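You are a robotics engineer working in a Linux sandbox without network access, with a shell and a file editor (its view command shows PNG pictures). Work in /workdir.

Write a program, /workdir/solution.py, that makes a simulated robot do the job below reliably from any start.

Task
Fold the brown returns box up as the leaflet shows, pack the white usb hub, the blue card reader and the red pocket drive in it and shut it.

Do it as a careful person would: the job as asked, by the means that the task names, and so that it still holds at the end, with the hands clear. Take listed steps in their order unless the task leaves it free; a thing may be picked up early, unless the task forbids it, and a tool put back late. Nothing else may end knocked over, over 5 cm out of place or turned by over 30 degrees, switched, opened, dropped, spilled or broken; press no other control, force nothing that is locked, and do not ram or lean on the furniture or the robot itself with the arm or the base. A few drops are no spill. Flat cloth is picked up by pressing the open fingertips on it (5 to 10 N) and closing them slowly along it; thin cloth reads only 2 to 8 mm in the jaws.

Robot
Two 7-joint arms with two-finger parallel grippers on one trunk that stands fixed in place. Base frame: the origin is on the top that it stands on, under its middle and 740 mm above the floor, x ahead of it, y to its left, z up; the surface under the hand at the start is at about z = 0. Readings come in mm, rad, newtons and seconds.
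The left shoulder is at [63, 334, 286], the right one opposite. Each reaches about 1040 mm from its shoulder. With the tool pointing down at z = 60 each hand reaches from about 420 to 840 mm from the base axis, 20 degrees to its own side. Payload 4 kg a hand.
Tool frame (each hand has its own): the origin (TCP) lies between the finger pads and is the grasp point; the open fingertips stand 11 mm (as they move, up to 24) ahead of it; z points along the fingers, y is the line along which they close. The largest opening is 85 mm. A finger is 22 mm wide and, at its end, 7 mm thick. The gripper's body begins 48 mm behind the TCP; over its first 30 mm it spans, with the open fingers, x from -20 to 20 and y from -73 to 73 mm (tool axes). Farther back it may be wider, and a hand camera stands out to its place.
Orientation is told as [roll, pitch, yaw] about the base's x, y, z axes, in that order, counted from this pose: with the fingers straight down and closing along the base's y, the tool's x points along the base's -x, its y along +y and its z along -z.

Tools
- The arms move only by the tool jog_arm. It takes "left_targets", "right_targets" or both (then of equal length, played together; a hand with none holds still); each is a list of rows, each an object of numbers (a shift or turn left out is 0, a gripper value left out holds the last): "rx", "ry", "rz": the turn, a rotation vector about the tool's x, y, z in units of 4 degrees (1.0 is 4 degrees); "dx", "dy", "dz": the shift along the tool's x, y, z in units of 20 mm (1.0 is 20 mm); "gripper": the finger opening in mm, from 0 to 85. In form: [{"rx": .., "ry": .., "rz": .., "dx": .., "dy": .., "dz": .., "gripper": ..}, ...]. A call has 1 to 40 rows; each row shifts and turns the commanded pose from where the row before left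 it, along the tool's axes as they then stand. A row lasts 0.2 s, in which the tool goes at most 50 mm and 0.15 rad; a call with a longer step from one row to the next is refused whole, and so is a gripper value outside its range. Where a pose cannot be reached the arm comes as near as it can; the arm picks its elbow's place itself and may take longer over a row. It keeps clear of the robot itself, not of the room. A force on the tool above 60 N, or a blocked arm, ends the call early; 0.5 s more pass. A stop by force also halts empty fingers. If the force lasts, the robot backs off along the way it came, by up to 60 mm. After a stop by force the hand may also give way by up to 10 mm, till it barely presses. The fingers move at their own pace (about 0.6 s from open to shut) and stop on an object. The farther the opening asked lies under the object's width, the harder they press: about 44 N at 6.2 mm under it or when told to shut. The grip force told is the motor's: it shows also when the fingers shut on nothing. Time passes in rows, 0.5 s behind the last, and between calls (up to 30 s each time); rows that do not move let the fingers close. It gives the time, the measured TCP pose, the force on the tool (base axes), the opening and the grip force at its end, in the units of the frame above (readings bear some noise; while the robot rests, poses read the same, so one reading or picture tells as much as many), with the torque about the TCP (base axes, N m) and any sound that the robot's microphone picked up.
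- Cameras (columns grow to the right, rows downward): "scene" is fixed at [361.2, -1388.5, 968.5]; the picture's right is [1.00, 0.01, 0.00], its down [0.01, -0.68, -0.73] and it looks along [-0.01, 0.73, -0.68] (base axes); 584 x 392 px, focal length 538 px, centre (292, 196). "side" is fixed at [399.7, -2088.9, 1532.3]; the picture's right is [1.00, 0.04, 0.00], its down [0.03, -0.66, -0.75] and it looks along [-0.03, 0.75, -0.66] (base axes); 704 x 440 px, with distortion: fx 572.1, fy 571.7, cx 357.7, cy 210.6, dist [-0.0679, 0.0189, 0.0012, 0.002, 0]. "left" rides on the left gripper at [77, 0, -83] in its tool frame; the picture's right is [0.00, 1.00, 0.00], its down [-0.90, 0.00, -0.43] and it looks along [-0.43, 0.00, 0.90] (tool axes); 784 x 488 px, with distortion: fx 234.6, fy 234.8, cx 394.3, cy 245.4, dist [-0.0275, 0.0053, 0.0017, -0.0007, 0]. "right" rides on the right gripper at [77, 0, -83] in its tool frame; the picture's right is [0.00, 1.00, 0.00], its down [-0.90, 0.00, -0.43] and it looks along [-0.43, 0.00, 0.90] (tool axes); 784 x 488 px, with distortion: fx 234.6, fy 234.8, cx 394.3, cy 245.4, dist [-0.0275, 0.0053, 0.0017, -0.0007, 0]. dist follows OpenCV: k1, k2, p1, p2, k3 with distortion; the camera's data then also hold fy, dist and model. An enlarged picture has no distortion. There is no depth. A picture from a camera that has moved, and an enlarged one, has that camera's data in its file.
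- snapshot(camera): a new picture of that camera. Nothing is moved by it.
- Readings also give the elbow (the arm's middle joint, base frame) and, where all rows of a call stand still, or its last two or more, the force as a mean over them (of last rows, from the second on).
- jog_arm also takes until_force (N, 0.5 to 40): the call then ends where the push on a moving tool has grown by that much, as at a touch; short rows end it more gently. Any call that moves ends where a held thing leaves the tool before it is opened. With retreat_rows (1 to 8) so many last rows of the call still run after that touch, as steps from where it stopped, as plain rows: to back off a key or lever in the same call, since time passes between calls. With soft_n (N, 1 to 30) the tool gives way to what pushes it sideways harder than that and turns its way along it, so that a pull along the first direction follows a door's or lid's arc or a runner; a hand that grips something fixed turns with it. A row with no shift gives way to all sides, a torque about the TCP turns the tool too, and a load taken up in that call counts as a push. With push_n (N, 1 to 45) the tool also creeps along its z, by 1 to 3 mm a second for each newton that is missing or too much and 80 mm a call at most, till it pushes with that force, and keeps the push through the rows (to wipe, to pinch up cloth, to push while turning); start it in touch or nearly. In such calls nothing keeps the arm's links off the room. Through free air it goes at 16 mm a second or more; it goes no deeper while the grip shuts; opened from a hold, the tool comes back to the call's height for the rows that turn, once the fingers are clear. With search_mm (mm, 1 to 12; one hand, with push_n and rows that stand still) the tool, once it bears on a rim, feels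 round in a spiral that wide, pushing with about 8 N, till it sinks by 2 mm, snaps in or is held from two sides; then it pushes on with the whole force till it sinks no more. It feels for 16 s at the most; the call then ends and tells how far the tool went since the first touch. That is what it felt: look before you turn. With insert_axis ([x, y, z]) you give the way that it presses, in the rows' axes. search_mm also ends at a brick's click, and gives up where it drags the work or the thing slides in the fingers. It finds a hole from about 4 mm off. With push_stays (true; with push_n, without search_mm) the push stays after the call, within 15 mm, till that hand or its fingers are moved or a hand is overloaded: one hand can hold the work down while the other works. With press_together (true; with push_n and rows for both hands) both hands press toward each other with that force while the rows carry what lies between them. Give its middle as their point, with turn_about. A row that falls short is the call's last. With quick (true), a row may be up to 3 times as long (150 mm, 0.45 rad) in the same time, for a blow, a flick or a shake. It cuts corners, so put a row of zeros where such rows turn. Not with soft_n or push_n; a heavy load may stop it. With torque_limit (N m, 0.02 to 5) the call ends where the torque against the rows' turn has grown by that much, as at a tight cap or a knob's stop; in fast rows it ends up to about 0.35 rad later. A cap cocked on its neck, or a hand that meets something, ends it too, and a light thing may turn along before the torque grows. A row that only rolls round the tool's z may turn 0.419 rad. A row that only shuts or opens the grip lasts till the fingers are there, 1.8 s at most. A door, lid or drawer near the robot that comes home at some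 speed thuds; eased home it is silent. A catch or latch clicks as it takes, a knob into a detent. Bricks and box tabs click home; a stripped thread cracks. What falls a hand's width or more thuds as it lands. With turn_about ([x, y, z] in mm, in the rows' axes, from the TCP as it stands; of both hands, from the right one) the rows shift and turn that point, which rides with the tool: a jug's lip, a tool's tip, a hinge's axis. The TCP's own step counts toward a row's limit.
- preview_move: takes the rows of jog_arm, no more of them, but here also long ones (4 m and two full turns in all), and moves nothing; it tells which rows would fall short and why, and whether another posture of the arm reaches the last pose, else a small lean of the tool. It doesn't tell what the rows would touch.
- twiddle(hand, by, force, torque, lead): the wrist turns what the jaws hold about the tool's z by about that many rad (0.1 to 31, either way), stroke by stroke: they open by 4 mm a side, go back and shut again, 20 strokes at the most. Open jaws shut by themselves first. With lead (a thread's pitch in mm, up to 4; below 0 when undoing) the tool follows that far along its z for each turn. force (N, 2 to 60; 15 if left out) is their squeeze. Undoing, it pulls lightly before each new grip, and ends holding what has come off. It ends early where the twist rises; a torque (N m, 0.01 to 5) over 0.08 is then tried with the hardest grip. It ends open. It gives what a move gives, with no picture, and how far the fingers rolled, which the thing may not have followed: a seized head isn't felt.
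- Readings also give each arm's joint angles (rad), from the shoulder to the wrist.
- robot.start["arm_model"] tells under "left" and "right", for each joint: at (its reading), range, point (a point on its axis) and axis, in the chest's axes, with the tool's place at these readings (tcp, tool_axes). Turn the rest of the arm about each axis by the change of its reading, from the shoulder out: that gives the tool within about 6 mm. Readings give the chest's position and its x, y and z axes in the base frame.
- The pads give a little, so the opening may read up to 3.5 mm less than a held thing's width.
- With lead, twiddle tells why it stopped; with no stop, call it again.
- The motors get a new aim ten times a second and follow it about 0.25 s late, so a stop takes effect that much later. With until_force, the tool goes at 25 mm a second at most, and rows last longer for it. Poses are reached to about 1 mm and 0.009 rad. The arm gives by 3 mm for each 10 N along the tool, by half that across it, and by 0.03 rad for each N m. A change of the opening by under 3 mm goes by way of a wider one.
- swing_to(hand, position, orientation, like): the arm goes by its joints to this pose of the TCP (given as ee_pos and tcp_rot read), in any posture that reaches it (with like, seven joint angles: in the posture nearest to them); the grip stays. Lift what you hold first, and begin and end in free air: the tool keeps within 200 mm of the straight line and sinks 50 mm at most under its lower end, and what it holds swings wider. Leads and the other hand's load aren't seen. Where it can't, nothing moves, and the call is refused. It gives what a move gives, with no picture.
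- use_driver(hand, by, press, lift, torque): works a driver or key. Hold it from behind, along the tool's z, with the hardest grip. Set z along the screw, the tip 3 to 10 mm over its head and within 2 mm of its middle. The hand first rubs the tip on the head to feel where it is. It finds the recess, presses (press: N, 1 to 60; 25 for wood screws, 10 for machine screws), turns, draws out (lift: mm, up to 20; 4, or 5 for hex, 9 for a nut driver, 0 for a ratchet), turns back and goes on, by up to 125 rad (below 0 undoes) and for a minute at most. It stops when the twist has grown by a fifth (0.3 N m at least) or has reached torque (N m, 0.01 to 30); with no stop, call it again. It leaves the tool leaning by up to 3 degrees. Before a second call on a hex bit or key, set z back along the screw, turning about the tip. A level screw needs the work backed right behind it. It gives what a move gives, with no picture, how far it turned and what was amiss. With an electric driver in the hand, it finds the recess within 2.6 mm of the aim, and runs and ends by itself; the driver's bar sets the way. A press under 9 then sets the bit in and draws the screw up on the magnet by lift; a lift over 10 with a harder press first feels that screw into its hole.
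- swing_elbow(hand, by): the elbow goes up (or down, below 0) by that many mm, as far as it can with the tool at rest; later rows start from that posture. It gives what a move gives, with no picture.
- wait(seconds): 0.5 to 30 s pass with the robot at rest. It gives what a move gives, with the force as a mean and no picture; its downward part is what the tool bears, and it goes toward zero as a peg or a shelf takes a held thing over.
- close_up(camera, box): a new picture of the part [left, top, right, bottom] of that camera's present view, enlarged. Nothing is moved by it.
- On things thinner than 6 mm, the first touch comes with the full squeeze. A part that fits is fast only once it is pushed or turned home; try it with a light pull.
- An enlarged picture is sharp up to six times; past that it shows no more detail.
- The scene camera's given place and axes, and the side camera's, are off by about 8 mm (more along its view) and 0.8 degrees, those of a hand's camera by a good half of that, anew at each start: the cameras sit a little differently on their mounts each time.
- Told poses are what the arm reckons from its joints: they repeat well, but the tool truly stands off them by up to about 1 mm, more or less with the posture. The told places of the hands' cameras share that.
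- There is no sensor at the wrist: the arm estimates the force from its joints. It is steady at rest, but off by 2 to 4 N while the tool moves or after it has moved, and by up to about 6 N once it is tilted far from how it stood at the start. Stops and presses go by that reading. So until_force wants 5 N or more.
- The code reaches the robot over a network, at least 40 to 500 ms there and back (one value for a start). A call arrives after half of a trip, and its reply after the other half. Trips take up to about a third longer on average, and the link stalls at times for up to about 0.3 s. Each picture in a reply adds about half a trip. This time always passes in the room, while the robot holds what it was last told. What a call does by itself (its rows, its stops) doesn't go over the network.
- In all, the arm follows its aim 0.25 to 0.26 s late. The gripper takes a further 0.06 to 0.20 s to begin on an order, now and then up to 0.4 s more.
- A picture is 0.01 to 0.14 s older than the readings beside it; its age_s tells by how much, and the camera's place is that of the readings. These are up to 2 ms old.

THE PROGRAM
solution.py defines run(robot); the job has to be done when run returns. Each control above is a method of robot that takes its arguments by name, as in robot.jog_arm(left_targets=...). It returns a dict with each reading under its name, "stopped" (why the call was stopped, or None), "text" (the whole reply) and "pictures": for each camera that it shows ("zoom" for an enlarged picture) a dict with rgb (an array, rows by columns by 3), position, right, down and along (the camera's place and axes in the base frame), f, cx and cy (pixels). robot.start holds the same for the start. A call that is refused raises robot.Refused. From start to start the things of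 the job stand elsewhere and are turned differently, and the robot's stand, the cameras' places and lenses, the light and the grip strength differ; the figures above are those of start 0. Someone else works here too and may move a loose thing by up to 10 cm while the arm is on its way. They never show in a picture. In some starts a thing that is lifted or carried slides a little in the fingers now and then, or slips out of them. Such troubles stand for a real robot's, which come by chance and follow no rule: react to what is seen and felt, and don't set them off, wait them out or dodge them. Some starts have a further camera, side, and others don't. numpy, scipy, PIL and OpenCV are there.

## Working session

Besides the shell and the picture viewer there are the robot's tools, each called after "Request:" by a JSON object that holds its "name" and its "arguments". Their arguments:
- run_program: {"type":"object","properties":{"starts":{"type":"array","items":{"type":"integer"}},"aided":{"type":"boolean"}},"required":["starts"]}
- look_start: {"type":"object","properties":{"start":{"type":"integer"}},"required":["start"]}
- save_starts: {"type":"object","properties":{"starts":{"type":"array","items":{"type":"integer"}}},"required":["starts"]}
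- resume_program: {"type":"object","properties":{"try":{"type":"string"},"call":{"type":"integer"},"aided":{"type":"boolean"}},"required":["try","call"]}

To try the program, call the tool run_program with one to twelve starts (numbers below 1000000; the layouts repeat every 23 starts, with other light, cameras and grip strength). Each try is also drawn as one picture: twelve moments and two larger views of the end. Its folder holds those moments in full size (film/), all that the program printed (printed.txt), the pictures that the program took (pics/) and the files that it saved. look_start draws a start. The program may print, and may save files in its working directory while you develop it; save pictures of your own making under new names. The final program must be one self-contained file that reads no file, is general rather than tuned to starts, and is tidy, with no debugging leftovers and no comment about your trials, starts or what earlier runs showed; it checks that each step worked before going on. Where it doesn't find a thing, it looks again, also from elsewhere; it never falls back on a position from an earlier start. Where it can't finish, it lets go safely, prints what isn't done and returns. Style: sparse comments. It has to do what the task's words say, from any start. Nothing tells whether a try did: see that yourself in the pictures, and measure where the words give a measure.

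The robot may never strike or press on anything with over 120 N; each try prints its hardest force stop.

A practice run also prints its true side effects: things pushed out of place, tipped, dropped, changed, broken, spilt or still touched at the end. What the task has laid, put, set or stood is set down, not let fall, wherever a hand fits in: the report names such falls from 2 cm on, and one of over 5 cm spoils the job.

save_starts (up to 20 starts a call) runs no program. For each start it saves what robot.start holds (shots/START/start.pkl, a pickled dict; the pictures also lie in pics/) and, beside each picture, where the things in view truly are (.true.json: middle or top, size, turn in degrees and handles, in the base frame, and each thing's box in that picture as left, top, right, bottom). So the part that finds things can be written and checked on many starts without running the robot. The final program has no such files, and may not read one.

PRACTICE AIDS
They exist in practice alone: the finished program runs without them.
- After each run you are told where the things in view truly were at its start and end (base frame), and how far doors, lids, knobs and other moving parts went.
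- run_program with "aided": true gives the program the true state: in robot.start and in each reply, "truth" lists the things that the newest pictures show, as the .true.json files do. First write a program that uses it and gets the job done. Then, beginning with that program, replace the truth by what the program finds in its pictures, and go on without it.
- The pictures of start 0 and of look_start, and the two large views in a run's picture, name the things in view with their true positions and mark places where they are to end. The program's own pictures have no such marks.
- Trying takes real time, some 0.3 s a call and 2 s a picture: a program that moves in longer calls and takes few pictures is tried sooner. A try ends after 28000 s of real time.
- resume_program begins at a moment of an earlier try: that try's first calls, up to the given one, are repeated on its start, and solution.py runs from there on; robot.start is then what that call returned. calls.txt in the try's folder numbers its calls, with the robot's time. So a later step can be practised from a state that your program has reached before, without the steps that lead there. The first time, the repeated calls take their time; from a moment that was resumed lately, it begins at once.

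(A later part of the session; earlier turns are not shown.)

```bash
cd /workdir && cat ops.py
```

```text
def leaning(tilt, azimuth, spin=0):
    """Tool axes with the body leaning toward the azimuth; with no spin, the camera is on its upper side."""
    return turn(EZ, azimuth) @ turn(EY, tilt) @ rigid(TOOL_DOWN, (0, 0, 0)) @ turn(EZ, spin)


def touching(point, axes, toward, opening=0):
    """Pose in which the part of the fingertips that is farthest in the given direction lies at the point."""
    d = axes[:3, :3].T @ toward
    corner = np.where(np.abs(d[:2]) > .02, np.sign(d[:2]), 0) * (11, opening / 2 + 7)
    return shift(*point) @ axes @ shift(-corner[0], -corner[1], -tip(opening))


def raised(T, height):
    return shift(z=height) @ T


def hold_ways(points):
    ways, costs = [], []
    for point in points:
        for tilt, azimuth, spin in [(0, 0, s) for s in range(0, 360, 90)] + \
                [(t, a, 0) for t in (15, 30, 45) for a in range(0, 360, 30)]:
            T = touching((*point, BOARD), leaning(tilt, azimuth, spin), -EZ)
            ways.append([raised(T, 45) @ shift(z=-55), T])
            costs.append(tilt / 3)
    return ways, costs


def crease_frame(name, along):
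    """On the crease of the flat panel: x outward, z up."""
    _, point, out, _ = PANELS[name]
    place = np.where(out, point, along)
    return shift(*place, BOARD / 2) @ turn(EZ, np.degrees(np.arctan2(out[1], out[0])))


class Scoop:
    """Poses, in a crease's frame, that raise a flat panel: one finger lifts its edge by friction, the other gets
    under it and pushes it round."""
    OPENING, LIFT = 40, 9.

    def __init__(self, length, spin, first, lean=15, outside=8):
        self.length, self.spin, self.first, self.lean, self.outside = length, spin, first, lean, outside
        self.half = self.OPENING / 2 + 3.5
        self.lifted = np.degrees(self.LIFT / length)

    def pose(self, angle, radius, finger, depth, yaw=0., roll=0., lean=0.):
        point = apply(turn(-EY, angle), (radius, 0, -BOARD / 2)) + EY * finger * self.first * self.half
        return shift(*point) @ turn(EY, lean) @ turn(EX, roll * self.first) @ turn(EZ, yaw * self.first) @ \
            shift(11, -finger * self.first * self.half, tip(self.OPENING) - depth) @ leaning(0, 0, self.spin)

    def at_edge(self, inset):
        return self.pose(0, self.length - inset, 1, 0, 5)

    def lift(self, inset):
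        roll = np.degrees((self.LIFT - 1.5) / (2 * self.half))
        way = [self.pose(self.lifted * t, self.length - inset, 1, 0, 5, roll * max(0, t * 1.2 - .2)) for t in (.17, .6, 1)]
        way.append(self.pose(self.lifted, self.length - inset, 1, 0, 0, roll))
        way.append(self.pose(self.lifted, self.length - inset, -1, self.LIFT - 1.5, -4, roll))
        return way

    def push(self, angle, inset=0.):
        t = np.clip((angle - self.lifted) / 25, 0, 1)
        roll = np.degrees((self.LIFT - 1.5) / (2 * self.half)) * (1 - t)
        depth = np.interp(angle, (45, 70), (self.LIFT - 1.5, 13))
        inset = inset * np.interp(angle, (25, 55), (1, 0))
        if angle + self.lean >= 90:
            return self.pose(angle, self.length - depth, -1, 0, 0, 0, self.lean)
        return self.pose(angle, self.length - inset, -1, depth, -4 * (1 - t), roll, self.lean * t)

    def angle(self, T):
        """How far the panel is round while the hand pushes it in this pose."""
        x, _, z = min((apply(T, (c, 0, tip(self.OPENING))) for c in (-11, 11)), key=lambda p: p[0])
        return np.degrees(np.arctan2(z, x) + BOARD / 2 / np.hypot(x, z))

    def outline(self, last):
        way = [self.at_edge(-self.outside), self.lift(0)[-1]] + [self.push(a) for a in (40, (40 + last) / 2, last)]
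        return [raised(way[0], 120)] + way + [raised(way[-1], 90)]


class Fold:
    """A step that one hand does while the other holds the blank down; its poses are in the box's frame."""
    costs, force, panels = 0., 30, ()

    def prepare(self, variants, hold_points, folds):
        self.variants, self.folds = variants, dict(folds)
        self.ways = np.array([self.outline(v) for v in variants])
        holds, self.hold_costs = hold_ways(hold_points)
        self.holds = np.array(holds)


class EdgeFold(Fold):
    opening = Scoop.OPENING

    def __init__(self, name, length, alongs, last, hold_points, folds, lean=15):
        self.name, self.last = name, last
        self.prepare([(crease_frame(name, a), Scoop(length, spin, first, lean))
                      for a in alongs for spin in (0, 180) for first in (1, -1)], hold_points, folds)

    def outline(self, variant):
        frame, scoop = variant
        return [frame @ T for T in scoop.outline(self.last)]


def side_fold(s, folds):
    return EdgeFold(('side', s), 53.5, (20, -10), 145, [(-s * 30, 30), (-s * 30, 60), (-s * 30, -30)], folds)


def wing_fold(s, folds):
    return EdgeFold(('wing', s), 45, (229,), 153, [(-s * 40, 220), (-s * 30, 160), (-s * 30, 270), (-s * 60, 220)], folds)


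def flap_fold(folds, last=110):
    return EdgeFold('flap', 43.8, (0, 30, -30), last, [(0, 200), (0, 170), (40, 190), (-40, 190)], folds)


class EarFold(Fold):
    opening, force, costs = 30, 18, (0, 4, 4)

    def __init__(self, s, e, folds):
        self.name = ('ear', s, e)
        folds = {**folds, ('side', s): min(folds['side', s], 88)}
        self.prepare([(spin, slant) for spin in (1, -1) for slant in (0, 15, -15)],
                     [(-s * 40, -e * 30), (0, 108), (0, 170), (0, 240), (0, -108), (0, -165)], folds)

    def way(self, variant, angles):
        (spin, slant), (_, s, e) = variant, self.name
        grip = turn(EZ, slant, (s * 131, e * 122, 0)) @ tool((s * (131 + tip(3)), e * 122, BOARD / 2), -s * EX, spin * EY)
        return [panel_frame(self.name, {**self.folds, self.name: a}) @ grip for a in angles]

    def outline(self, variant):
        way = self.way(variant, (self.folds.get(self.name, 0), 30, 70, 105, 145, 90))
        return [way[0] @ shift(z=-80)] + way + [way[-1] @ shift(z=-80)]


class FrontRaise(Fold):
    opening = Scoop.OPENING
    top = shift(0, 3) @ crease_frame('inner', 0)

    def __init__(self, folds):
        self.prepare([Scoop(55.2, spin, first, 5) for spin in (0, 180) for first in (1, -1)],
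                     [(0, 20), (0, 0), (0, 35)], folds)

    def raising(self, scoop, wall):
        P = self.top[:3, 3]
        return shift(*apply(crease_turn('front', wall), P) - P) @ self.top @ scoop.push(wall + 45)

    def outline(self, scoop):
        way = [self.top @ T for T in scoop.outline(45)[:4]] + [self.raising(scoop, a) for a in (45, 85, 20)]
        return way + [raised(way[-1], 70)]


class FrontRoll(Fold):
    opening = 0

    def __init__(self, folds):
        self.prepare([0, 180], [(0, 108), (0, 150), (0, 200), (0, 250)], folds)

    def rolling(self, spin, roll, front=90):
        rim = min(.8 * roll, 90)
        wall = panel_frame('inner', {'front': front, 'rim': rim, 'inner': roll - rim})
        axes = turn(-EX, np.interp(roll, (90, 160), (-5, 12))) @ leaning(0, -90, spin)
        gap = 11 * abs(axes[:3, 0] @ wall[:3, 2])
        P = apply(wall, (0, -141.2 - np.interp(roll, (45, 90, 180), (34, 39, 44)), -gap))
        return shift(*P) @ axes @ shift(z=-tip(self.opening))

    def outline(self, spin):
        way = [shift(0, -45) @ self.rolling(spin, 15, 30), self.rolling(spin, 15, 30)] + [self.rolling(spin, roll) for roll in (45, 90, 135, 180)]
        return [raised(way[0], 70)] + way + [shift(0, 15, 100) @ way[-1]]


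class FrontPinch(Fold):
    opening = 85
    # the outer fingertip's y and z, the opening, the lean
    RAISE = [(-140, 36, 85, 30), (-115, 36, 85, 30), (-98, 45, 85, 30), (-82, 48, 85, 35)]
    CLOSE = [(-82, 48, w, 35) for w in (74, 63, 52, 40)]
    DOWN = [(-82, 42, 40, 18), (-82, 38, 40, 0), (-82, 29, 35, 0), (-82, 20, 29, 0), (-82, 9, 26, 0)]
    SHUT = [(-82.5, 8, w, 0) for w in (0,)]

    def __init__(self, folds):
        self.prepare([0, 180], [(0, 150), (0, 200), (0, 250)], folds)

    def astride(self, spin, y, z, opening, lean):
        width = max(opening, 9)
        return shift(0, y, z) @ turn(EX, lean) @ shift(0, width / 2, tip(width)) @ leaning(0, 0, spin)

    def outline(self, spin):
        way = [self.astride(spin, *step) for step in (self.RAISE[0], self.RAISE[-1], self.DOWN[1], self.SHUT[-1])]
        return [raised(way[0], 80)] + way + [raised(way[-1], 110)]


def wall_grips(alongs=(0, 45, -45), leans=(0, 25, -25, 45, -45)):
    """Ways onto the double front wall."""
    ways = []
    for along in alongs:
        for lean in leans:
            for spin in (0, 180):
                T = shift(along, -78.2, 54) @ turn(EY, lean) @ leaning(0, 0, spin) @ shift(z=8 + .25 * abs(lean))
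                ways.append([T @ shift(z=-85), T])
    return np.array(ways)


class LidRaise(Fold):
    opening = Scoop.OPENING

    def __init__(self, folds):
        self.prepare([(a, spin, first) for a in (0, 45, -45) for spin in (0, 180) for first in (1, -1)], [], folds)
        self.holds, self.hold_costs = wall_grips(), 0.

    def scoop(self, variant):
        return crease_frame('back', variant[0]), Scoop(207.8, *variant[1:], outside=32)

    def pushing(self, variant, lid):
        return shift(0, 0, 53.1) @ crease_frame('back', variant[0]) @ Scoop(153.2, *variant[1:]).push(90 + lid)

    def outline(self, variant):
        frame, scoop = self.scoop(variant)
        way = [frame @ T for T in scoop.outline(90)[:-1]] + [self.pushing(variant, a) for a in (15, 32)]
        return way + [raised(way[-1], 60)]


class LidShut(Fold):
    opening = 40

    def __init__(self, folds):
        self.prepare([(spin, lean) for spin in (0, 180) for lean in (10, 25)], [], folds)
        axes = [turn(EY, roll) @ leaning(tilt, -90, spin) for tilt in (22, 32) for roll in (0, 20, -20) for spin in (0, 180)]
        stops = [touching((0, -84, 35), A, EY) for A in axes]
        self.holds, self.hold_costs = np.array([[shift(0, -25, 70) @ T, T] for T in stops]), 0.

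    def pushing(self, variant, total, radius=128):
        spin, lean = variant
        lid = np.interp(total, (0, 76, 124, 200), (0, 22, 34, 110))
        frame = panel_frame('lid', {'back': total - lid, 'lid': lid})
        axes = leaning(np.interp(total, (60, 170), (lean + 10, lean - 5)), 90, spin)
        return touching(apply(frame, (0, 134.6 + np.interp(total, (90, 125, 135, 157), (128, 110, 110, 70)), 0)), axes, frame[:3, 2], self.opening)

    def outline(self, variant):
        way = [self.pushing(variant, total) for total in (45, 90, 124, 150, 180)]
        return [raised(way[0], 70)] + way + [raised(way[-1], 90)]


def outline_points(folds):
    """Points along the edges of all panels."""
    points = []
    for name, (*_, outline) in PANELS.items():
        for a, b in zip(outline, outline[1:] + outline[:1]):
            edge = np.linspace((*a, 0), (*b, 0), 1 + int(np.hypot(*np.subtract(a, b)) / 45), endpoint=False)
            points.append(apply(panel_frame(name, folds), edge))
    return np.concatenate(points)


class Job(Cell):
    def team(self, fold, box, enough=99):
        """Best choice for a fold: score, margin, working hand, variant, its joints, the hold and its joints."""
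        best = (-99, -99)
        for hand in HANDS:
            Q, margin = self.rate(hand, box @ fold.ways, fold.opening, fold.panels, box, fold.folds)
            if margin.max() <= 0:
                continue
            H, hold_margin = self.rate(other(hand), box @ fold.holds, 0, PANELS, box, fold.folds)
            price, hold_price = np.resize(fold.costs, len(Q)), np.resize(fold.hold_costs, len(H))
            some = np.argsort(price - margin)[:6]
            for j in np.argsort(hold_price - hold_margin)[:60]:
                if hold_margin[j] <= 0 or min(hold_margin[j], margin.max()) - hold_price[j] <= best[0] or best[0] > enough:
                    continue
                gap = np.minimum(self.mutual(hand, Q[some], fold.opening, H[j, -1], 0).min(1),
                                 self.mutual(hand, Q[some][:, [0, -1]], fold.opening, H[j, 0], 0).min(1)) - 8
                least = np.minimum(np.minimum(margin[some], gap), hold_margin[j])
                k = np.argmax(least - price[some])
                score = least[k] - price[some[k]] - hold_price[j]
                if score > best[0] and least[k] > 0:
                    best = (score, least[k], hand, some[k] % len(fold.ways), Q[some[k]], fold.holds[j % len(fold.holds)], H[j])
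        return best

    def touch(self, hand, T, beyond=6):
        """Comes down onto what lies under the pose; tells how much higher than expected it is."""
        self.move(hand, [raised(T, 25), raised(T, 5)])
        if not self.move(hand, [raised(T, -beyond)], pace=(1.5, .1), until_force=5):
            raise Failed('nothing felt under the %s hand' % hand)
        return self.pose(hand)[2, 3] - T[2, 3]

    def press(self, hand, force, stays=True):
        down = self.aim[hand][:3, :3].T @ -EZ
        return self.move(hand, [self.aim[hand]] * 8, push_n=force, push_stays=stays, insert_axis=down.tolist())

    def drag(self, hand, goal, points=((0, -30, 3), (40, 0, 3))):
        ways = []
        for P in points:
            for s in range(0, 360, 90):
                g = touching(P, leaning(0, 0, s), -EZ, 85)
                ways.append([raised(self.box @ g, 110), self.box @ g, *[b @ g for b in between(self.box, goal, 4)], raised(goal @ g, 150)])
        w = ways[self.begin(hand, ways, 85)]
        self.grip(hand, 85)
        self.touch(hand, w[1])
        self.press(hand, 12, False)
        self.move(hand, w[2:-1], pace=(10, .05), push_n=12)
        self.move(hand, w[-1:])

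    def box_gap(self, boxes, points):
        """Least gap between the box in these places and what stands tall around it."""
        P = points @ boxes[..., :3, :3].swapaxes(-1, -2) + boxes[..., None, :3, 3]
        gaps = [leaflet_distance(P, self.leaflet)] + [segment_distance(P, a, b) - size for a, b, size in MAST]
        gaps += [np.linalg.norm(P[..., :2] - arm.base[:2], axis=-1) - 60 for arm in self.arms.values()]
        gaps += [offset - P[..., :2] @ normal for normal, offset in self.walls]
        return np.min(gaps, (0, -1))

    def box_paths(self, goal, count=6):
        """Ways for the box to the goal that keep it clear, the shortest first."""
        points = outline_points(self.folds)
        middle = (points.min(0) + points.max(0)) * (.5, .5, 0)
        a, b = (np.append(apply(T, middle)[:2], yaw_of(T)) for T in (self.box, goal))
        rng, t = np.random.default_rng(0), np.linspace(0, 1, 13)[:, None]
        found = []
        need = min(15, *(self.box_gap(np.array([self.box, goal]), points) - 3))
        for i in range(600):
            b[2] = a[2] + (b[2] - a[2] + 180) % 360 - 180
            if i % 2 and abs(b[2] - a[2]) > 110:
                b[2] -= 360 * np.sign(b[2] - a[2])
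            bulge = rng.normal(0, min(i, 200), 3) * (1, 1, .3)
            path = np.array([flat(*p) @ shift(*-middle) for p in a + (b - a) * t + bulge * np.sin(np.pi * t)])
            if self.box_gap(path, points).min() > need:
                found.append((np.abs(np.diff(path[:, :2, :], axis=0) * (200, 200, 0, 1)).sum(), path))
                if len(found) >= 3 * count:
                    break
        return [path for _, path in sorted(found, key=lambda f: f[0])[:count]]

    def carry(self, goal):
        grips, best = wall_grips((0,), (0, 25, -25)), (0,)
        for path in self.box_paths(goal):
            places = [path[0], *(raised(T, 45) for T in path), path[-1]]
            ways = np.array([[self.box @ g[0], *(T @ g[1] for T in places), goal @ g[0]] for g in grips])
            for hand in HANDS:
                Q, margin = self.rate(hand, ways, 35)
                i = np.argmax(margin)
                if margin[i] > best[0] + 5:
                    best = margin[i], hand, ways[i % len(ways)], Q[i]
        if not best[0]:
            raise Failed('no way to carry the box')
        _, hand, way, Q = best
        print('carry', hand, best[0])
        if self.mutual(hand, Q, 35, self.joints(other(hand)), self.opening(other(hand))).min() < 60:
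            self.make_way(other(hand), Q, 35)
        self.grip(hand, 35)
        self.travel(hand, way[0], Q[0])
        self.move(hand, way[1:2])
        print('grip', self.grip(hand, 0))
        self.move(hand, way[2:-2]); self.look(hand, 'carried')
        self.move(hand, way[-2:-1], pace=(10, .1))
        self.grip(hand, 35)
        self.move(hand, way[-1:]); self.look(hand, 'set')

    def set_team(self, fold):
        best = self.team(fold, self.box)
        if best[1] <= 0:
            raise Failed('the hands cannot get at the blank')
        _, margin, hand, i, Q, hold, H = best
        print('team %.0f' % margin, hand, i, 'hold', hold[1][:3, 3], hold[1][:3, 2] * 10)
        self.grip(hand, fold.opening)
        self.grip(other(hand), 0)
        self.travel_both({hand: (self.box @ fold.ways[i, 0], Q[0]), other(hand): (self.box @ hold[0], H[0])})
        self.touch(other(hand), self.box @ hold[1])
        self.hold(other(hand), fold.force)
        self.look(hand)
        return hand, fold.variants[i]

    def hold(self, hand, force):
        T = self.aim[hand]
        z = T[:3, 2]
        force = min(force, 20 / (.3 + .8 * (1 - z[2] ** 2)) * .85)
        give = force * .8 * -z[2] * z * (1, 1, 0)
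        self.move(hand, [shift(*(-give * .8 - EZ * force * .8 * (.3 + .8 * (1 - z[2] ** 2)))) @ T], pace=(3, .1))
        while self.press(hand, force):
            self.hand(hand, 'blocked')
            force -= 5
            if force < 12:
                raise Failed('the %s hand cannot hold the blank down' % hand)
        self.hand(hand, 'held')

    def scoop(self, hand, frame, scoop, last, preload=6):
        frame = raised(frame, self.touch(hand, frame @ scoop.at_edge(-scoop.outside)))
        inset = preload + 1
        self.move(hand, [raised(frame @ scoop.at_edge(i), z) for i, z in ((-scoop.outside, .3), (0, -.5), (inset, -2))], pace=(3, .1))
        for _ in range(5):
            lag = frame[:3, 0] @ (self.pose(hand)[:3, 3] - self.aim[hand][:3, 3])
            if lag > preload:
                break
            inset += preload + 1.5 - lag
            self.move(hand, [raised(frame @ scoop.at_edge(inset), -2)], pace=(2, .1))
        frame = frame @ shift(lag - inset)
        self.move(hand, [frame @ T for T in scoop.lift(lag)], pace=(2, .03))
        angles = np.linspace(scoop.lifted, last, int(last / 5))[1:]
        self.move(hand, [frame @ scoop.push(a, lag) for a in angles], pace=(6, .05)); self.hand(hand, last)
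        return frame

    def leave(self, hand, height=45):
        T = raised(self.pose(hand), height)
        self.move(hand, [T, T @ shift(z=-55)])

    def look(self, hand, tag=''):
        self.tell(tag, hand)
        self.box = self.true_box()
        self.folds.update(self.true_folds())

    def fold_edge(self, fold, rest, preload=6, hold=10):
        h, (frame, sc) = self.set_team(fold)
        held = self.pose(other(h))[:3, 3]
        F = self.scoop(h, self.box @ frame, sc, min(fold.last, 135), preload)
        a = min(fold.last, 135)
        while True:
            G = shift(*(self.pose(other(h))[:2, 3] - held[:2])) @ self.box @ frame
            G[2, 3] = F[2, 3]
            now = sc.angle(inv(G) @ self.pose(h)); print('angle %.1f' % now, a); self.hand(h); self.look(h)
            if now > fold.last - 2 or a > 175:
                break
            a += min(1.3 * (fold.last - now), 14)
            self.move(h, [F @ sc.push(a)], pace=(2, .05))
        self.wait(hold); self.look(h)
        self.move(h, [F @ sc.push(b) for b in np.linspace(a, rest - 10, 6)], pace=(8, .1))
        self.leave(h); self.look(h, 'edge'); self.leave(other(h))

    def fold_ear(self, s, e):
        fold = EarFold(s, e, self.folds)
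        h, v = self.set_team(fold)
        W = lambda a: [self.box @ T for T in fold.way(v, a)]
        a0 = self.folds[fold.name]
        self.move(h, [W([a0])[0] @ shift(z=-40), W([a0])[0]], pace=(15, .1))
        print('grip', self.grip(h, 0))
        self.move(h, W(np.linspace(a0, 145, 30)), pace=(15, .1))
        self.wait(6)
        self.move(h, W(range(140, 84, -5)), pace=(15, .1))
        self.grip(h, 25)
        self.move(h, [self.aim[h] @ shift(z=-80)]); self.look(h, 'ear'); self.leave(other(h))

    def raise_front(self):
        fold = FrontRaise(self.folds)
        h, sc = self.set_team(fold)
        self.scoop(h, self.box @ fold.top, sc, 45); self.look(h, 'cracked')
        B = self.box
        self.move(h, [B @ fold.raising(sc, a) for a in range(5, 86, 5)], pace=(7, .1)); self.hand(h); self.look(h, 'up')
        self.move(h, [B @ fold.raising(sc, a) for a in range(80, 19, -10)], pace=(12, .1))
        self.leave(h); self.look(h, 'rest'); self.leave(other(h))

    def team_at_wall(self, fold):
        best = self.team(fold, self.box)
        if best[1] <= 0:
            raise Failed('the hands cannot get at the box')
        _, margin, hand, i, Q, hold, H = best
        print('team %.0f' % margin, hand, i, 'hold', hold[1][:3, 3], hold[1][:3, 2] * 10)
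        self.grip(hand, fold.opening)
        self.grip(other(hand), 35)
        self.travel_both({hand: (self.box @ fold.ways[i, 0], Q[0]), other(hand): (self.box @ hold[0], H[0])})
        self.move(other(hand), [self.box @ hold[1]])
        print('grip', self.grip(other(hand), 0))
        self.look(hand)
        return hand, fold.variants[i]

    def raise_lid(self):
        f = LidRaise(self.folds)
        h, v = self.team_at_wall(f); B = self.box
        frame, sc = f.scoop(v)
        self.scoop(h, B @ frame, sc, 50, 4); self.look(h, 50)
        way = [B @ frame @ sc.push(a, 2) for a in range(53, 91, 3)] + [B @ f.pushing(v, a) for a in range(3, 33, 3)]
        self.move(h, way, pace=(10, .05)); self.hand(h); self.look('scene', 'up')
        self.wait(10)
        self.move(h, way[::-2] + [shift(*B[:3, 1] * 45) @ way[0]], pace=(20, .1))
        self.move(h, [raised(self.aim[h], 70)])
        self.grip(other(h), 30)
        self.move(other(h), [self.aim[other(h)] @ shift(z=-85)]); self.look('scene', 'rest')

    def shut_lid(self):
        f = LidShut(self.folds); B = self.box
        _, margin, h, i, Q, hold, H = self.team(f, B); print(margin, h, i, hold[1][:3, 2]); v = f.variants[i]; g = other(h)
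        self.grip(g, 0); self.grip(h, f.opening)
        self.travel_both({h: (B @ f.ways[i, 0], Q[0]), g: (B @ hold[0], H[0])})
        guide = lambda y, z: B @ shift(0, y + 84, z - 35) @ hold[1]
        self.move(g, [guide(-104, 35), guide(-84, 35)], pace=(10, .1))
        self.move(h, [B @ f.pushing(v, a) for a in np.linspace(45, 158, 30)], pace=(12, .05)); self.hand(h); self.look('scene', 'hooked')
        self.move(g, [guide(-112, 45), guide(-112, 80)], pace=(10, .1)); self.look('scene', 'free')
        for y, z in ((-85, 79), (-72, 77), (-60, 74)):
            self.move(g, [guide(y, z)], pace=(4, .1)); self.hand(h); self.hand(g); self.look('scene', y)
        self.press(h, 10); self.hand(h); self.hand(g); self.look('scene', 'pressed')
        for y in (-58, -54):
            self.move(g, [guide(y, 69)], pace=(2, .1)); self.hand(h); self.hand(g); self.look('scene', y)
        self.move(g, [guide(-95, 72)], pace=(5, .1)); self.hand(h); self.look('scene', 'let go')
        self.aim[h] = self.pose(h)
        for _ in range(3):
            self.press(h, 12); self.hand(h); self.look('scene', 'shut')
        self.wait(5)
        self.move(h, [raised(self.aim[h], 90)], pace=(8, .1)); self.look('scene'); self.wait(20); self.look('scene'); self.look(h)

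    def pinch_front(self):
        fold = FrontPinch(self.folds)
        h, sp = self.set_team(fold)
        B = self.box
        for steps, pace in (fold.RAISE[:1], 20), (fold.RAISE, 6), (fold.CLOSE, 5), *[([a], 4) for a in fold.DOWN + fold.SHUT]:
            if self.move(h, [B @ fold.astride(sp, *a) for a in steps], [a[2] for a in steps], pace=(pace, .06)):
                self.move(h, [B @ fold.astride(sp, *steps[-1])], pace=(pace, .06))
            self.hand(h); self.look(h, steps[-1])
        self.wait(2); self.hand(h); self.look(h)
        self.grip(h, self.opening(h) + 18); self.look(h, 'open')
        self.leave(h); self.look(h, 'free'); self.leave(other(h))

    def roll_front(self):
        fold = FrontRoll(self.folds)
        h, sc = self.set_team(fold)
        B = self.box
        self.move(h, [B @ T for T in fold.outline(sc)[1:3]])
        self.move(h, [B @ fold.rolling(sc, r, f) for r, f in zip(np.linspace(15, 45, 8), np.linspace(30, 90, 8))], pace=(7, .1)); self.hand(h); self.look(h, 'up')
        for last in (75, 105, 135, 165, 180):
            self.move(h, [B @ fold.rolling(sc, a) for a in range(last - 25, last + 1, 5) if last < 180 or a > 165], pace=(5, .1)); self.hand(h); self.look(h, last)
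        for k in range(6):
            self.move(h, [shift(*B[:3, 1] * -3) @ self.aim[h]], pace=(2, .1)); self.hand(h); self.look(h, k)
            if self.force(h) @ B[:3, 1] > 20:
                break
        self.move(h, [B @ shift(0, 15) @ fold.rolling(sc, 180)]); self.look(h, 'off')
        self.leave(h); self.look(h, 'free'); self.leave(other(h))


def wall_folds():
    folds, steps = {}, []
    for s in (1, -1):
        steps.append(side_fold(s, folds))
        folds.update({('side', s): 90, ('ear', s, 1): -20, ('ear', s, -1): -20})
    for e in (-1, 1):
        for s in (1, -1):
            steps.append(EarFold(s, e, folds))
            folds['ear', s, e] = 85
    steps.append(FrontRaise(folds))
    steps.append(FrontRoll({**folds, 'front': 50, 'rim': 20}))
    return steps
```

```bash
cd /workdir && cat dev.py off.py t.py t2.py e1.py m truth.py; ls runs | tail -5; cat shots/0/pics/*scene*.true.json | head -c 3000
```

```text
np.set_printoptions(precision=1,suppress=True,linewidth=200)
KEY={'front wall':'front','wall top':'rim','inner wall':'inner','back wall':'back','lid':'lid','lid flap':'flap'}
for _s,_n in((1,'right'),(-1,'left')):
    KEY[_n+' side']=('side',_s);KEY[_n+' lid wing']=('wing',_s);KEY[_n+' front ear']=('ear',_s,-1);KEY[_n+' back ear']=('ear',_s,1)
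def short(k): return k if isinstance(k,str) else k[0]+''.join('-+'[a>0] for a in k[1:])
class Dev:
    truth=None; told={}
    def note(s,rep):
        super().note(rep); s.eat(rep)
        ex=[l for l in rep.get('text','').split('\n') if l and not l.startswith(('left_','right_','left joints','right joints','time','chest','stopped','truth','The picture','picture'))]
        if 'as much as was asked' in (rep.get('stopped') or ''): return rep
        if rep.get('stopped') or ex and ('pictures' not in rep or 'click' in rep['text'] or 'sound' in rep['text']): print('  #%d'%(s.robot._n-1),(rep.get('stopped') or '')[:90],' '.join(ex)[:260])
        return rep
    def eat(s,rep):
        if s.truth is None: s.truth={}
        t=rep.get('truth')
        if t:
            for a in (t['things'] if isinstance(t,dict) else t): s.truth[a['name'].replace('brown returns box ','')]=a
    def true_box(s):
        b=s.truth['brown returns box']; return flat(*b['centre'][:2],b['yaw'])
    def true_folds(s): return {KEY.get(k,k):v['now'] for k,v in s.truth.items() if 'now' in v}
    def setup(s):
        s.eat(s.robot.start)
        l=s.truth.get('box leaflet')
        if l: s.leaflet=flat(*l['centre'][:2],l['yaw'])
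    def tell(s,tag='',cam=None):
        if cam: s.note(s.robot.snapshot(camera=cam))
        b=s.truth['brown returns box']
        print('#%d t%.0f'%(s.robot._n-1,s.state['time']),tag,*(['box',b['centre'],b['yaw'],b['tilt'],' '.join('%s=%.0f'%(short(k),v) for k,v in s.true_folds().items() if abs(v-s.told.get(k,0))>1.5)] if cam else []))
        if cam: s.told={**s.told,**{k:v for k,v in s.true_folds().items() if abs(v-s.told.get(k,0))>1.5}}
    def hand(s,h,tag=''):
        I=inv(s.box); T=I@s.pose(h); tp=apply(T,(0,0,tip(s.opening(h))))
        print('#%d t%.0f'%(s.robot._n-1,s.state['time']),tag,h[0],'tip',tp,'lag',apply(I,s.pose(h)[:3,3])-apply(I,s.aim[h][:3,3]),'F',I[:3,:3]@s.force(h),'op',s.opening(h))
    def zoom(s,cam,P,w):
        c=s.robot.start['pictures'].get(cam) or s.cams[cam]; d=apply(s.box,P)-c['position']; z=d@c['along']
        u=c['f']*(d@c['right'])/z+c['cx']; v=c['f']*(d@c['down'])/z+c['cy']; r=w*c['f']/z
        s.note(s.robot.close_up(camera=cam,box=[int(max(0,u-r*1.49)),int(max(0,v-r)),int(u+r*1.49),int(v+r)]))
import glob,pickle,time,sys
exec(''.join(open(f).read() for f in sorted(glob.glob('/workdir/src/*.py'))))
np.set_printoptions(precision=1,suppress=True,linewidth=200)
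from truth import truth
class Fake:
    def __init__(s,n): s.start=pickle.load(open(f'/workdir/shots/{n}/start.pkl','rb'))
LFAM=(1,4,5,8,9,10,14,16,21)
def uv(u,v): return (u+v)/2**.5,(v-u)/2**.5
def fl(t): return flat(*t['centre'][:2],t['yaw'])
def xyy(T): return (round(T[0,3]),round(T[1,3]),round(yaw_of(T)))
def job(n,cls=None):
    x=(cls or Planner)(Fake(n)); t=truth(n); x.leaflet=fl(t['box leaflet']); x.box=fl(t['brown returns box'])
    x.items={k:fl(t[k]) for k in ITEMS if k in t}
    x.wall=(np.array([1,0.]),645) if n in LFAM else (unit([1,1]),435)
    x.table=(flat(280,200,90) if n in LFAM else flat(*uv(400,74),-45),np.array([640,346.]))
    return x
from off import *
t=time.time(); steps=leaflet_steps(); print('steps',time.time()-t,[len(f.holds) for f in steps],[int(f.pairs.max()) for f in steps])
for n in map(int,sys.argv[1:]):
    x=job(n); t=time.time()
    try: P=x.plan(steps)
    except Failed as e: print(n,e); continue
    print(n,'%.0fs'%(time.time()-t),end=' '); last=x.box
    for f,p in zip(steps,P):
        if p is not last:
            try: L='%.0f'%sum(map(x.distance,*(lambda w:(w,w[1:]))(x.box_paths(last,p,f.folds,f.folds['inner']<90)[0])))
            except Failed: L='NOWAY'
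            print(' |',L,xyy(p),end=' ')
        last=p; b=x.team(f,p); print('%d%s'%(b[0],b[1][0]),end=' ')
    print(flush=True)
from off import *
import cv2
ims=[]
for n in range(23):
    t=truth(n); im=np.full((330,240,3),255,np.uint8)
    px=lambda P:np.int32(np.stack([(np.asarray(P)[...,0]+450)/6,(900-np.asarray(P)[...,1])/6],-1))
    tb=[(-70,-450),(630,-450),(630,850),(-70,850)] if n in LFAM else [uv(*p) for p in[(-240,-272),(1040,-272),(1040,420),(-240,420)]]
    cv2.fillPoly(im,[px(tb)],(180,220,180))
    for k,v in t.items():
        if k=='brown returns box':
            B=flat(*v['centre'][:2],v['yaw'])
            for p in PANELS.values(): cv2.fillPoly(im,[px(apply(B,[(*q,0) for q in p[3]]))],(80,130,180))
        for key,c,(a,b) in(('hub',(90,90,90),(47,16)),('reader',(255,0,0),(35,21)),('drive',(0,0,255),(42,25)),('leaflet',(200,200,200),(210,97))):
            if key in k and 'goal' not in k:
                B=flat(*v['centre'][:2],v['yaw']); cv2.fillPoly(im,[px(apply(B,[(a,b,0),(-a,b,0),(-a,-b,0),(a,-b,0)]))],c)
                if key=='leaflet': cv2.line(im,*map(tuple,px(apply(B,[(-210,60,0),(210,60,0)])).tolist()),(0,0,0),1)
    for b in[(60,330),(60,-330),(0,0)]: cv2.circle(im,px(b).tolist(),9,(0,0,0),1)
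    s=Fake(n).start
    for h in HANDS: cv2.circle(im,px(s[h+'_ee_pos']).tolist(),3,(255,0,255),-1)
    cv2.putText(im,str(n),(5,20),0,.6,(0,0,0)); ims.append(im)
ims.append(im*0)
cv2.imwrite('lay.png',np.vstack([np.hstack(ims[i:i+8]) for i in range(0,24,8)]))
class X(Dev,Job): pass
TRAY={('side',1):90,('side',-1):90,'front':90,'rim':85,'inner':95,**{('ear',s,e):87 for s in(1,-1) for e in (1,-1)}}
def run(robot):
    x=X(robot); x.leaflet=flat(420,-53,-55); x.walls=[(unit([1,1]),435)]; x.folds={**TRAY,('wing',1):92,('wing',-1):95}
    x.look('scene')
    x.shut_lid()
#!/bin/bash
cd /workdir; cat src/*.py dev.py ops.py e1.py > solution.py; python3 -m py_compile solution.py
import json,glob,sys,pickle
def truth(s):
    d={}
    for f in glob.glob(f'shots/{s}/pics/*.true.json'):
        for t in json.load(open(f))['things']: d[t['name']]=t
    return d
if __name__=='__main__':
  for s in range(23):
    d=truth(s); st=pickle.load(open(f'shots/{s}/start.pkl','rb'))
    print('==',s,list(st['pictures']),st['left_ee_pos'],st['right_ee_pos'],st['chest position'], st['arm_model']['left']['point'][0],st['arm_model']['right']['point'][0])
    for n,t in d.items():
        if 'size' in t: print('   ',n,t.get('centre',t.get('top')),t['size'],t['yaw'])
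051_start22
052_start22
053_start22
054_start22
055_start22
{"time_s": 0.0, "things": [{"name": "brown returns box", "centre": [245.0, -365.0, 2.0], "size": [193.0, 163.0, 3.0], "yaw": 54.0, "tilt": 0, "foot_top_z": [0.0, 3.0], "box": [205, 164, 299, 231]}, {"name": "white usb hub", "centre": [523.0, -701.0, 9.0], "size": [95.0, 32.0, 18.0], "yaw": -44.0, "tilt": 0, "foot_top_z": [0.0, 18.0], "box": [350, 282, 393, 319]}, {"name": "brown returns box inside", "top": [243.0, -364.0, 3.0], "size": [166.0, 126.0], "yaw": 54.0}, {"name": "blue card reader", "centre": [529.0, -495.0, 9.0], "size": [70.0, 42.0, 17.0], "yaw": 25.0, "tilt": 0, "foot_top_z": [0.0, 17.0], "box": [349, 218, 382, 242]}, {"name": "red pocket drive", "centre": [661.0, -484.0, 8.0], "size": [85.0, 50.0, 16.0], "yaw": 167.0, "tilt": 0, "foot_top_z": [0.0, 16.0], "box": [400, 215, 437, 238]}, {"name": "box leaflet", "centre": [486.0, -160.0, 133.0], "size": [420.0, 193.0, 265.0], "yaw": -48.0, "tilt": 0, "foot_top_z": [0.0, 265.0], "box": [268, 31, 424, 199]}, {"name": "brown returns box inner wall", "centre": [381.0, -462.0, 2.0], "handles": [[396.0, -473.0, 2.0]], "moves": "turns", "axis": [-0.58, -0.81, 0.0], "pivot": [360.0, -447.0, 2.0], "now": -0.0, "shut_open": [90.0, 0.0], "box": [273, 197, 333, 250]}, {"name": "brown returns box wall top", "centre": [357.0, -445.0, 2.0], "moves": "turns", "axis": [-0.58, -0.81, 0.0], "pivot": [354.0, -443.0, 2.0], "now": -0.0, "shut_open": [90.0, 0.0], "box": [272, 196, 317, 241]}, {"name": "brown returns box front wall", "centre": [333.0, -428.0, 2.0], "moves": "turns", "axis": [-0.58, -0.81, 0.0], "pivot": [311.0, -412.0, 2.0], "now": -0.0, "shut_open": [90.0, 0.0], "box": [254, 187, 316, 241]}, {"name": "brown returns box right back ear", "centre": [229.0, -202.0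, 2.0], "handles": [[208.0, -192.0, 2.0]], "moves": "turns", "axis": [0.58, 0.81, 0.0], "pivot": [253.0, -218.0, 2.0], "now": 0.0, "shut_open": [90.0, 0.0], "box": [237, 149, 263, 164]}, {"name": "brown returns box right side", "centre": [317.0, -264.0, 2.0], "moves": "turns", "axis": [0.81, -0.58, 0.0], "pivot": [301.0, -286.0, 2.0], "now": 0.0, "shut_open": [90.0, 0.0], "box": [253, 155, 309, 187]}, {"name": "brown returns box right front ear", "centre": [404.0, -327.0, 2.0], "handles": [[420.0, -344.0, 2.0]], "moves": "turns", "axis": [-0.58, -0.81, 0.0], "pivot": [380.0, -310.0, 2.0], "now": -0.0, "shut_open": [90.0, 0.0], "box": [299, 176, 325, 195]}, {"name": "brown returns box left front ear", "centre": [260.0, -527.0, 2.0], "handles": [[285.0, -532.0, 2.0]], "moves": "turns", "axis": [-0.58, -0.81, 0.0], "pivot": [236.0, -511.0, 2.0], "now": -0.0, "shut_open": [90.0, 0.0], "box": [240, 231, 271, 252]}, {"name": "brown returns box right lid wing", "centre": [136.0, -148.0, 2.0], "handles": [[135.0, -127.0, 2.0]], "moves": "turns", "axis": [0.81, -0.58, 0.0], "pivot": [127.0, -167.0, 2.0], "now": 0.0, "shut_open": [90.0, 0.0], "box": [199, 135, 236, 157]}, {"name": "brown returns box back wall", "centre": [157.0, -301.0, 2.0], "mo
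```

```bash
cd /workdir && OMP_NUM_THREADS=1 python3 t2.py; ls start0/pics; ls runs/055_start22; tail -5 runs/055_start22/calls.txt
```

```text
000_left.json
000_left.png
000_right.json
000_right.png
000_scene.json
000_scene.png
000_side.json
000_side.png
calls.txt
film
film.png
pics
printed.txt
solution.py
436 953.2 s jog_arm
437 953.5 s snapshot
438 974.4 s wait
439 974.6 s snapshot
440 975.0 s snapshot
```

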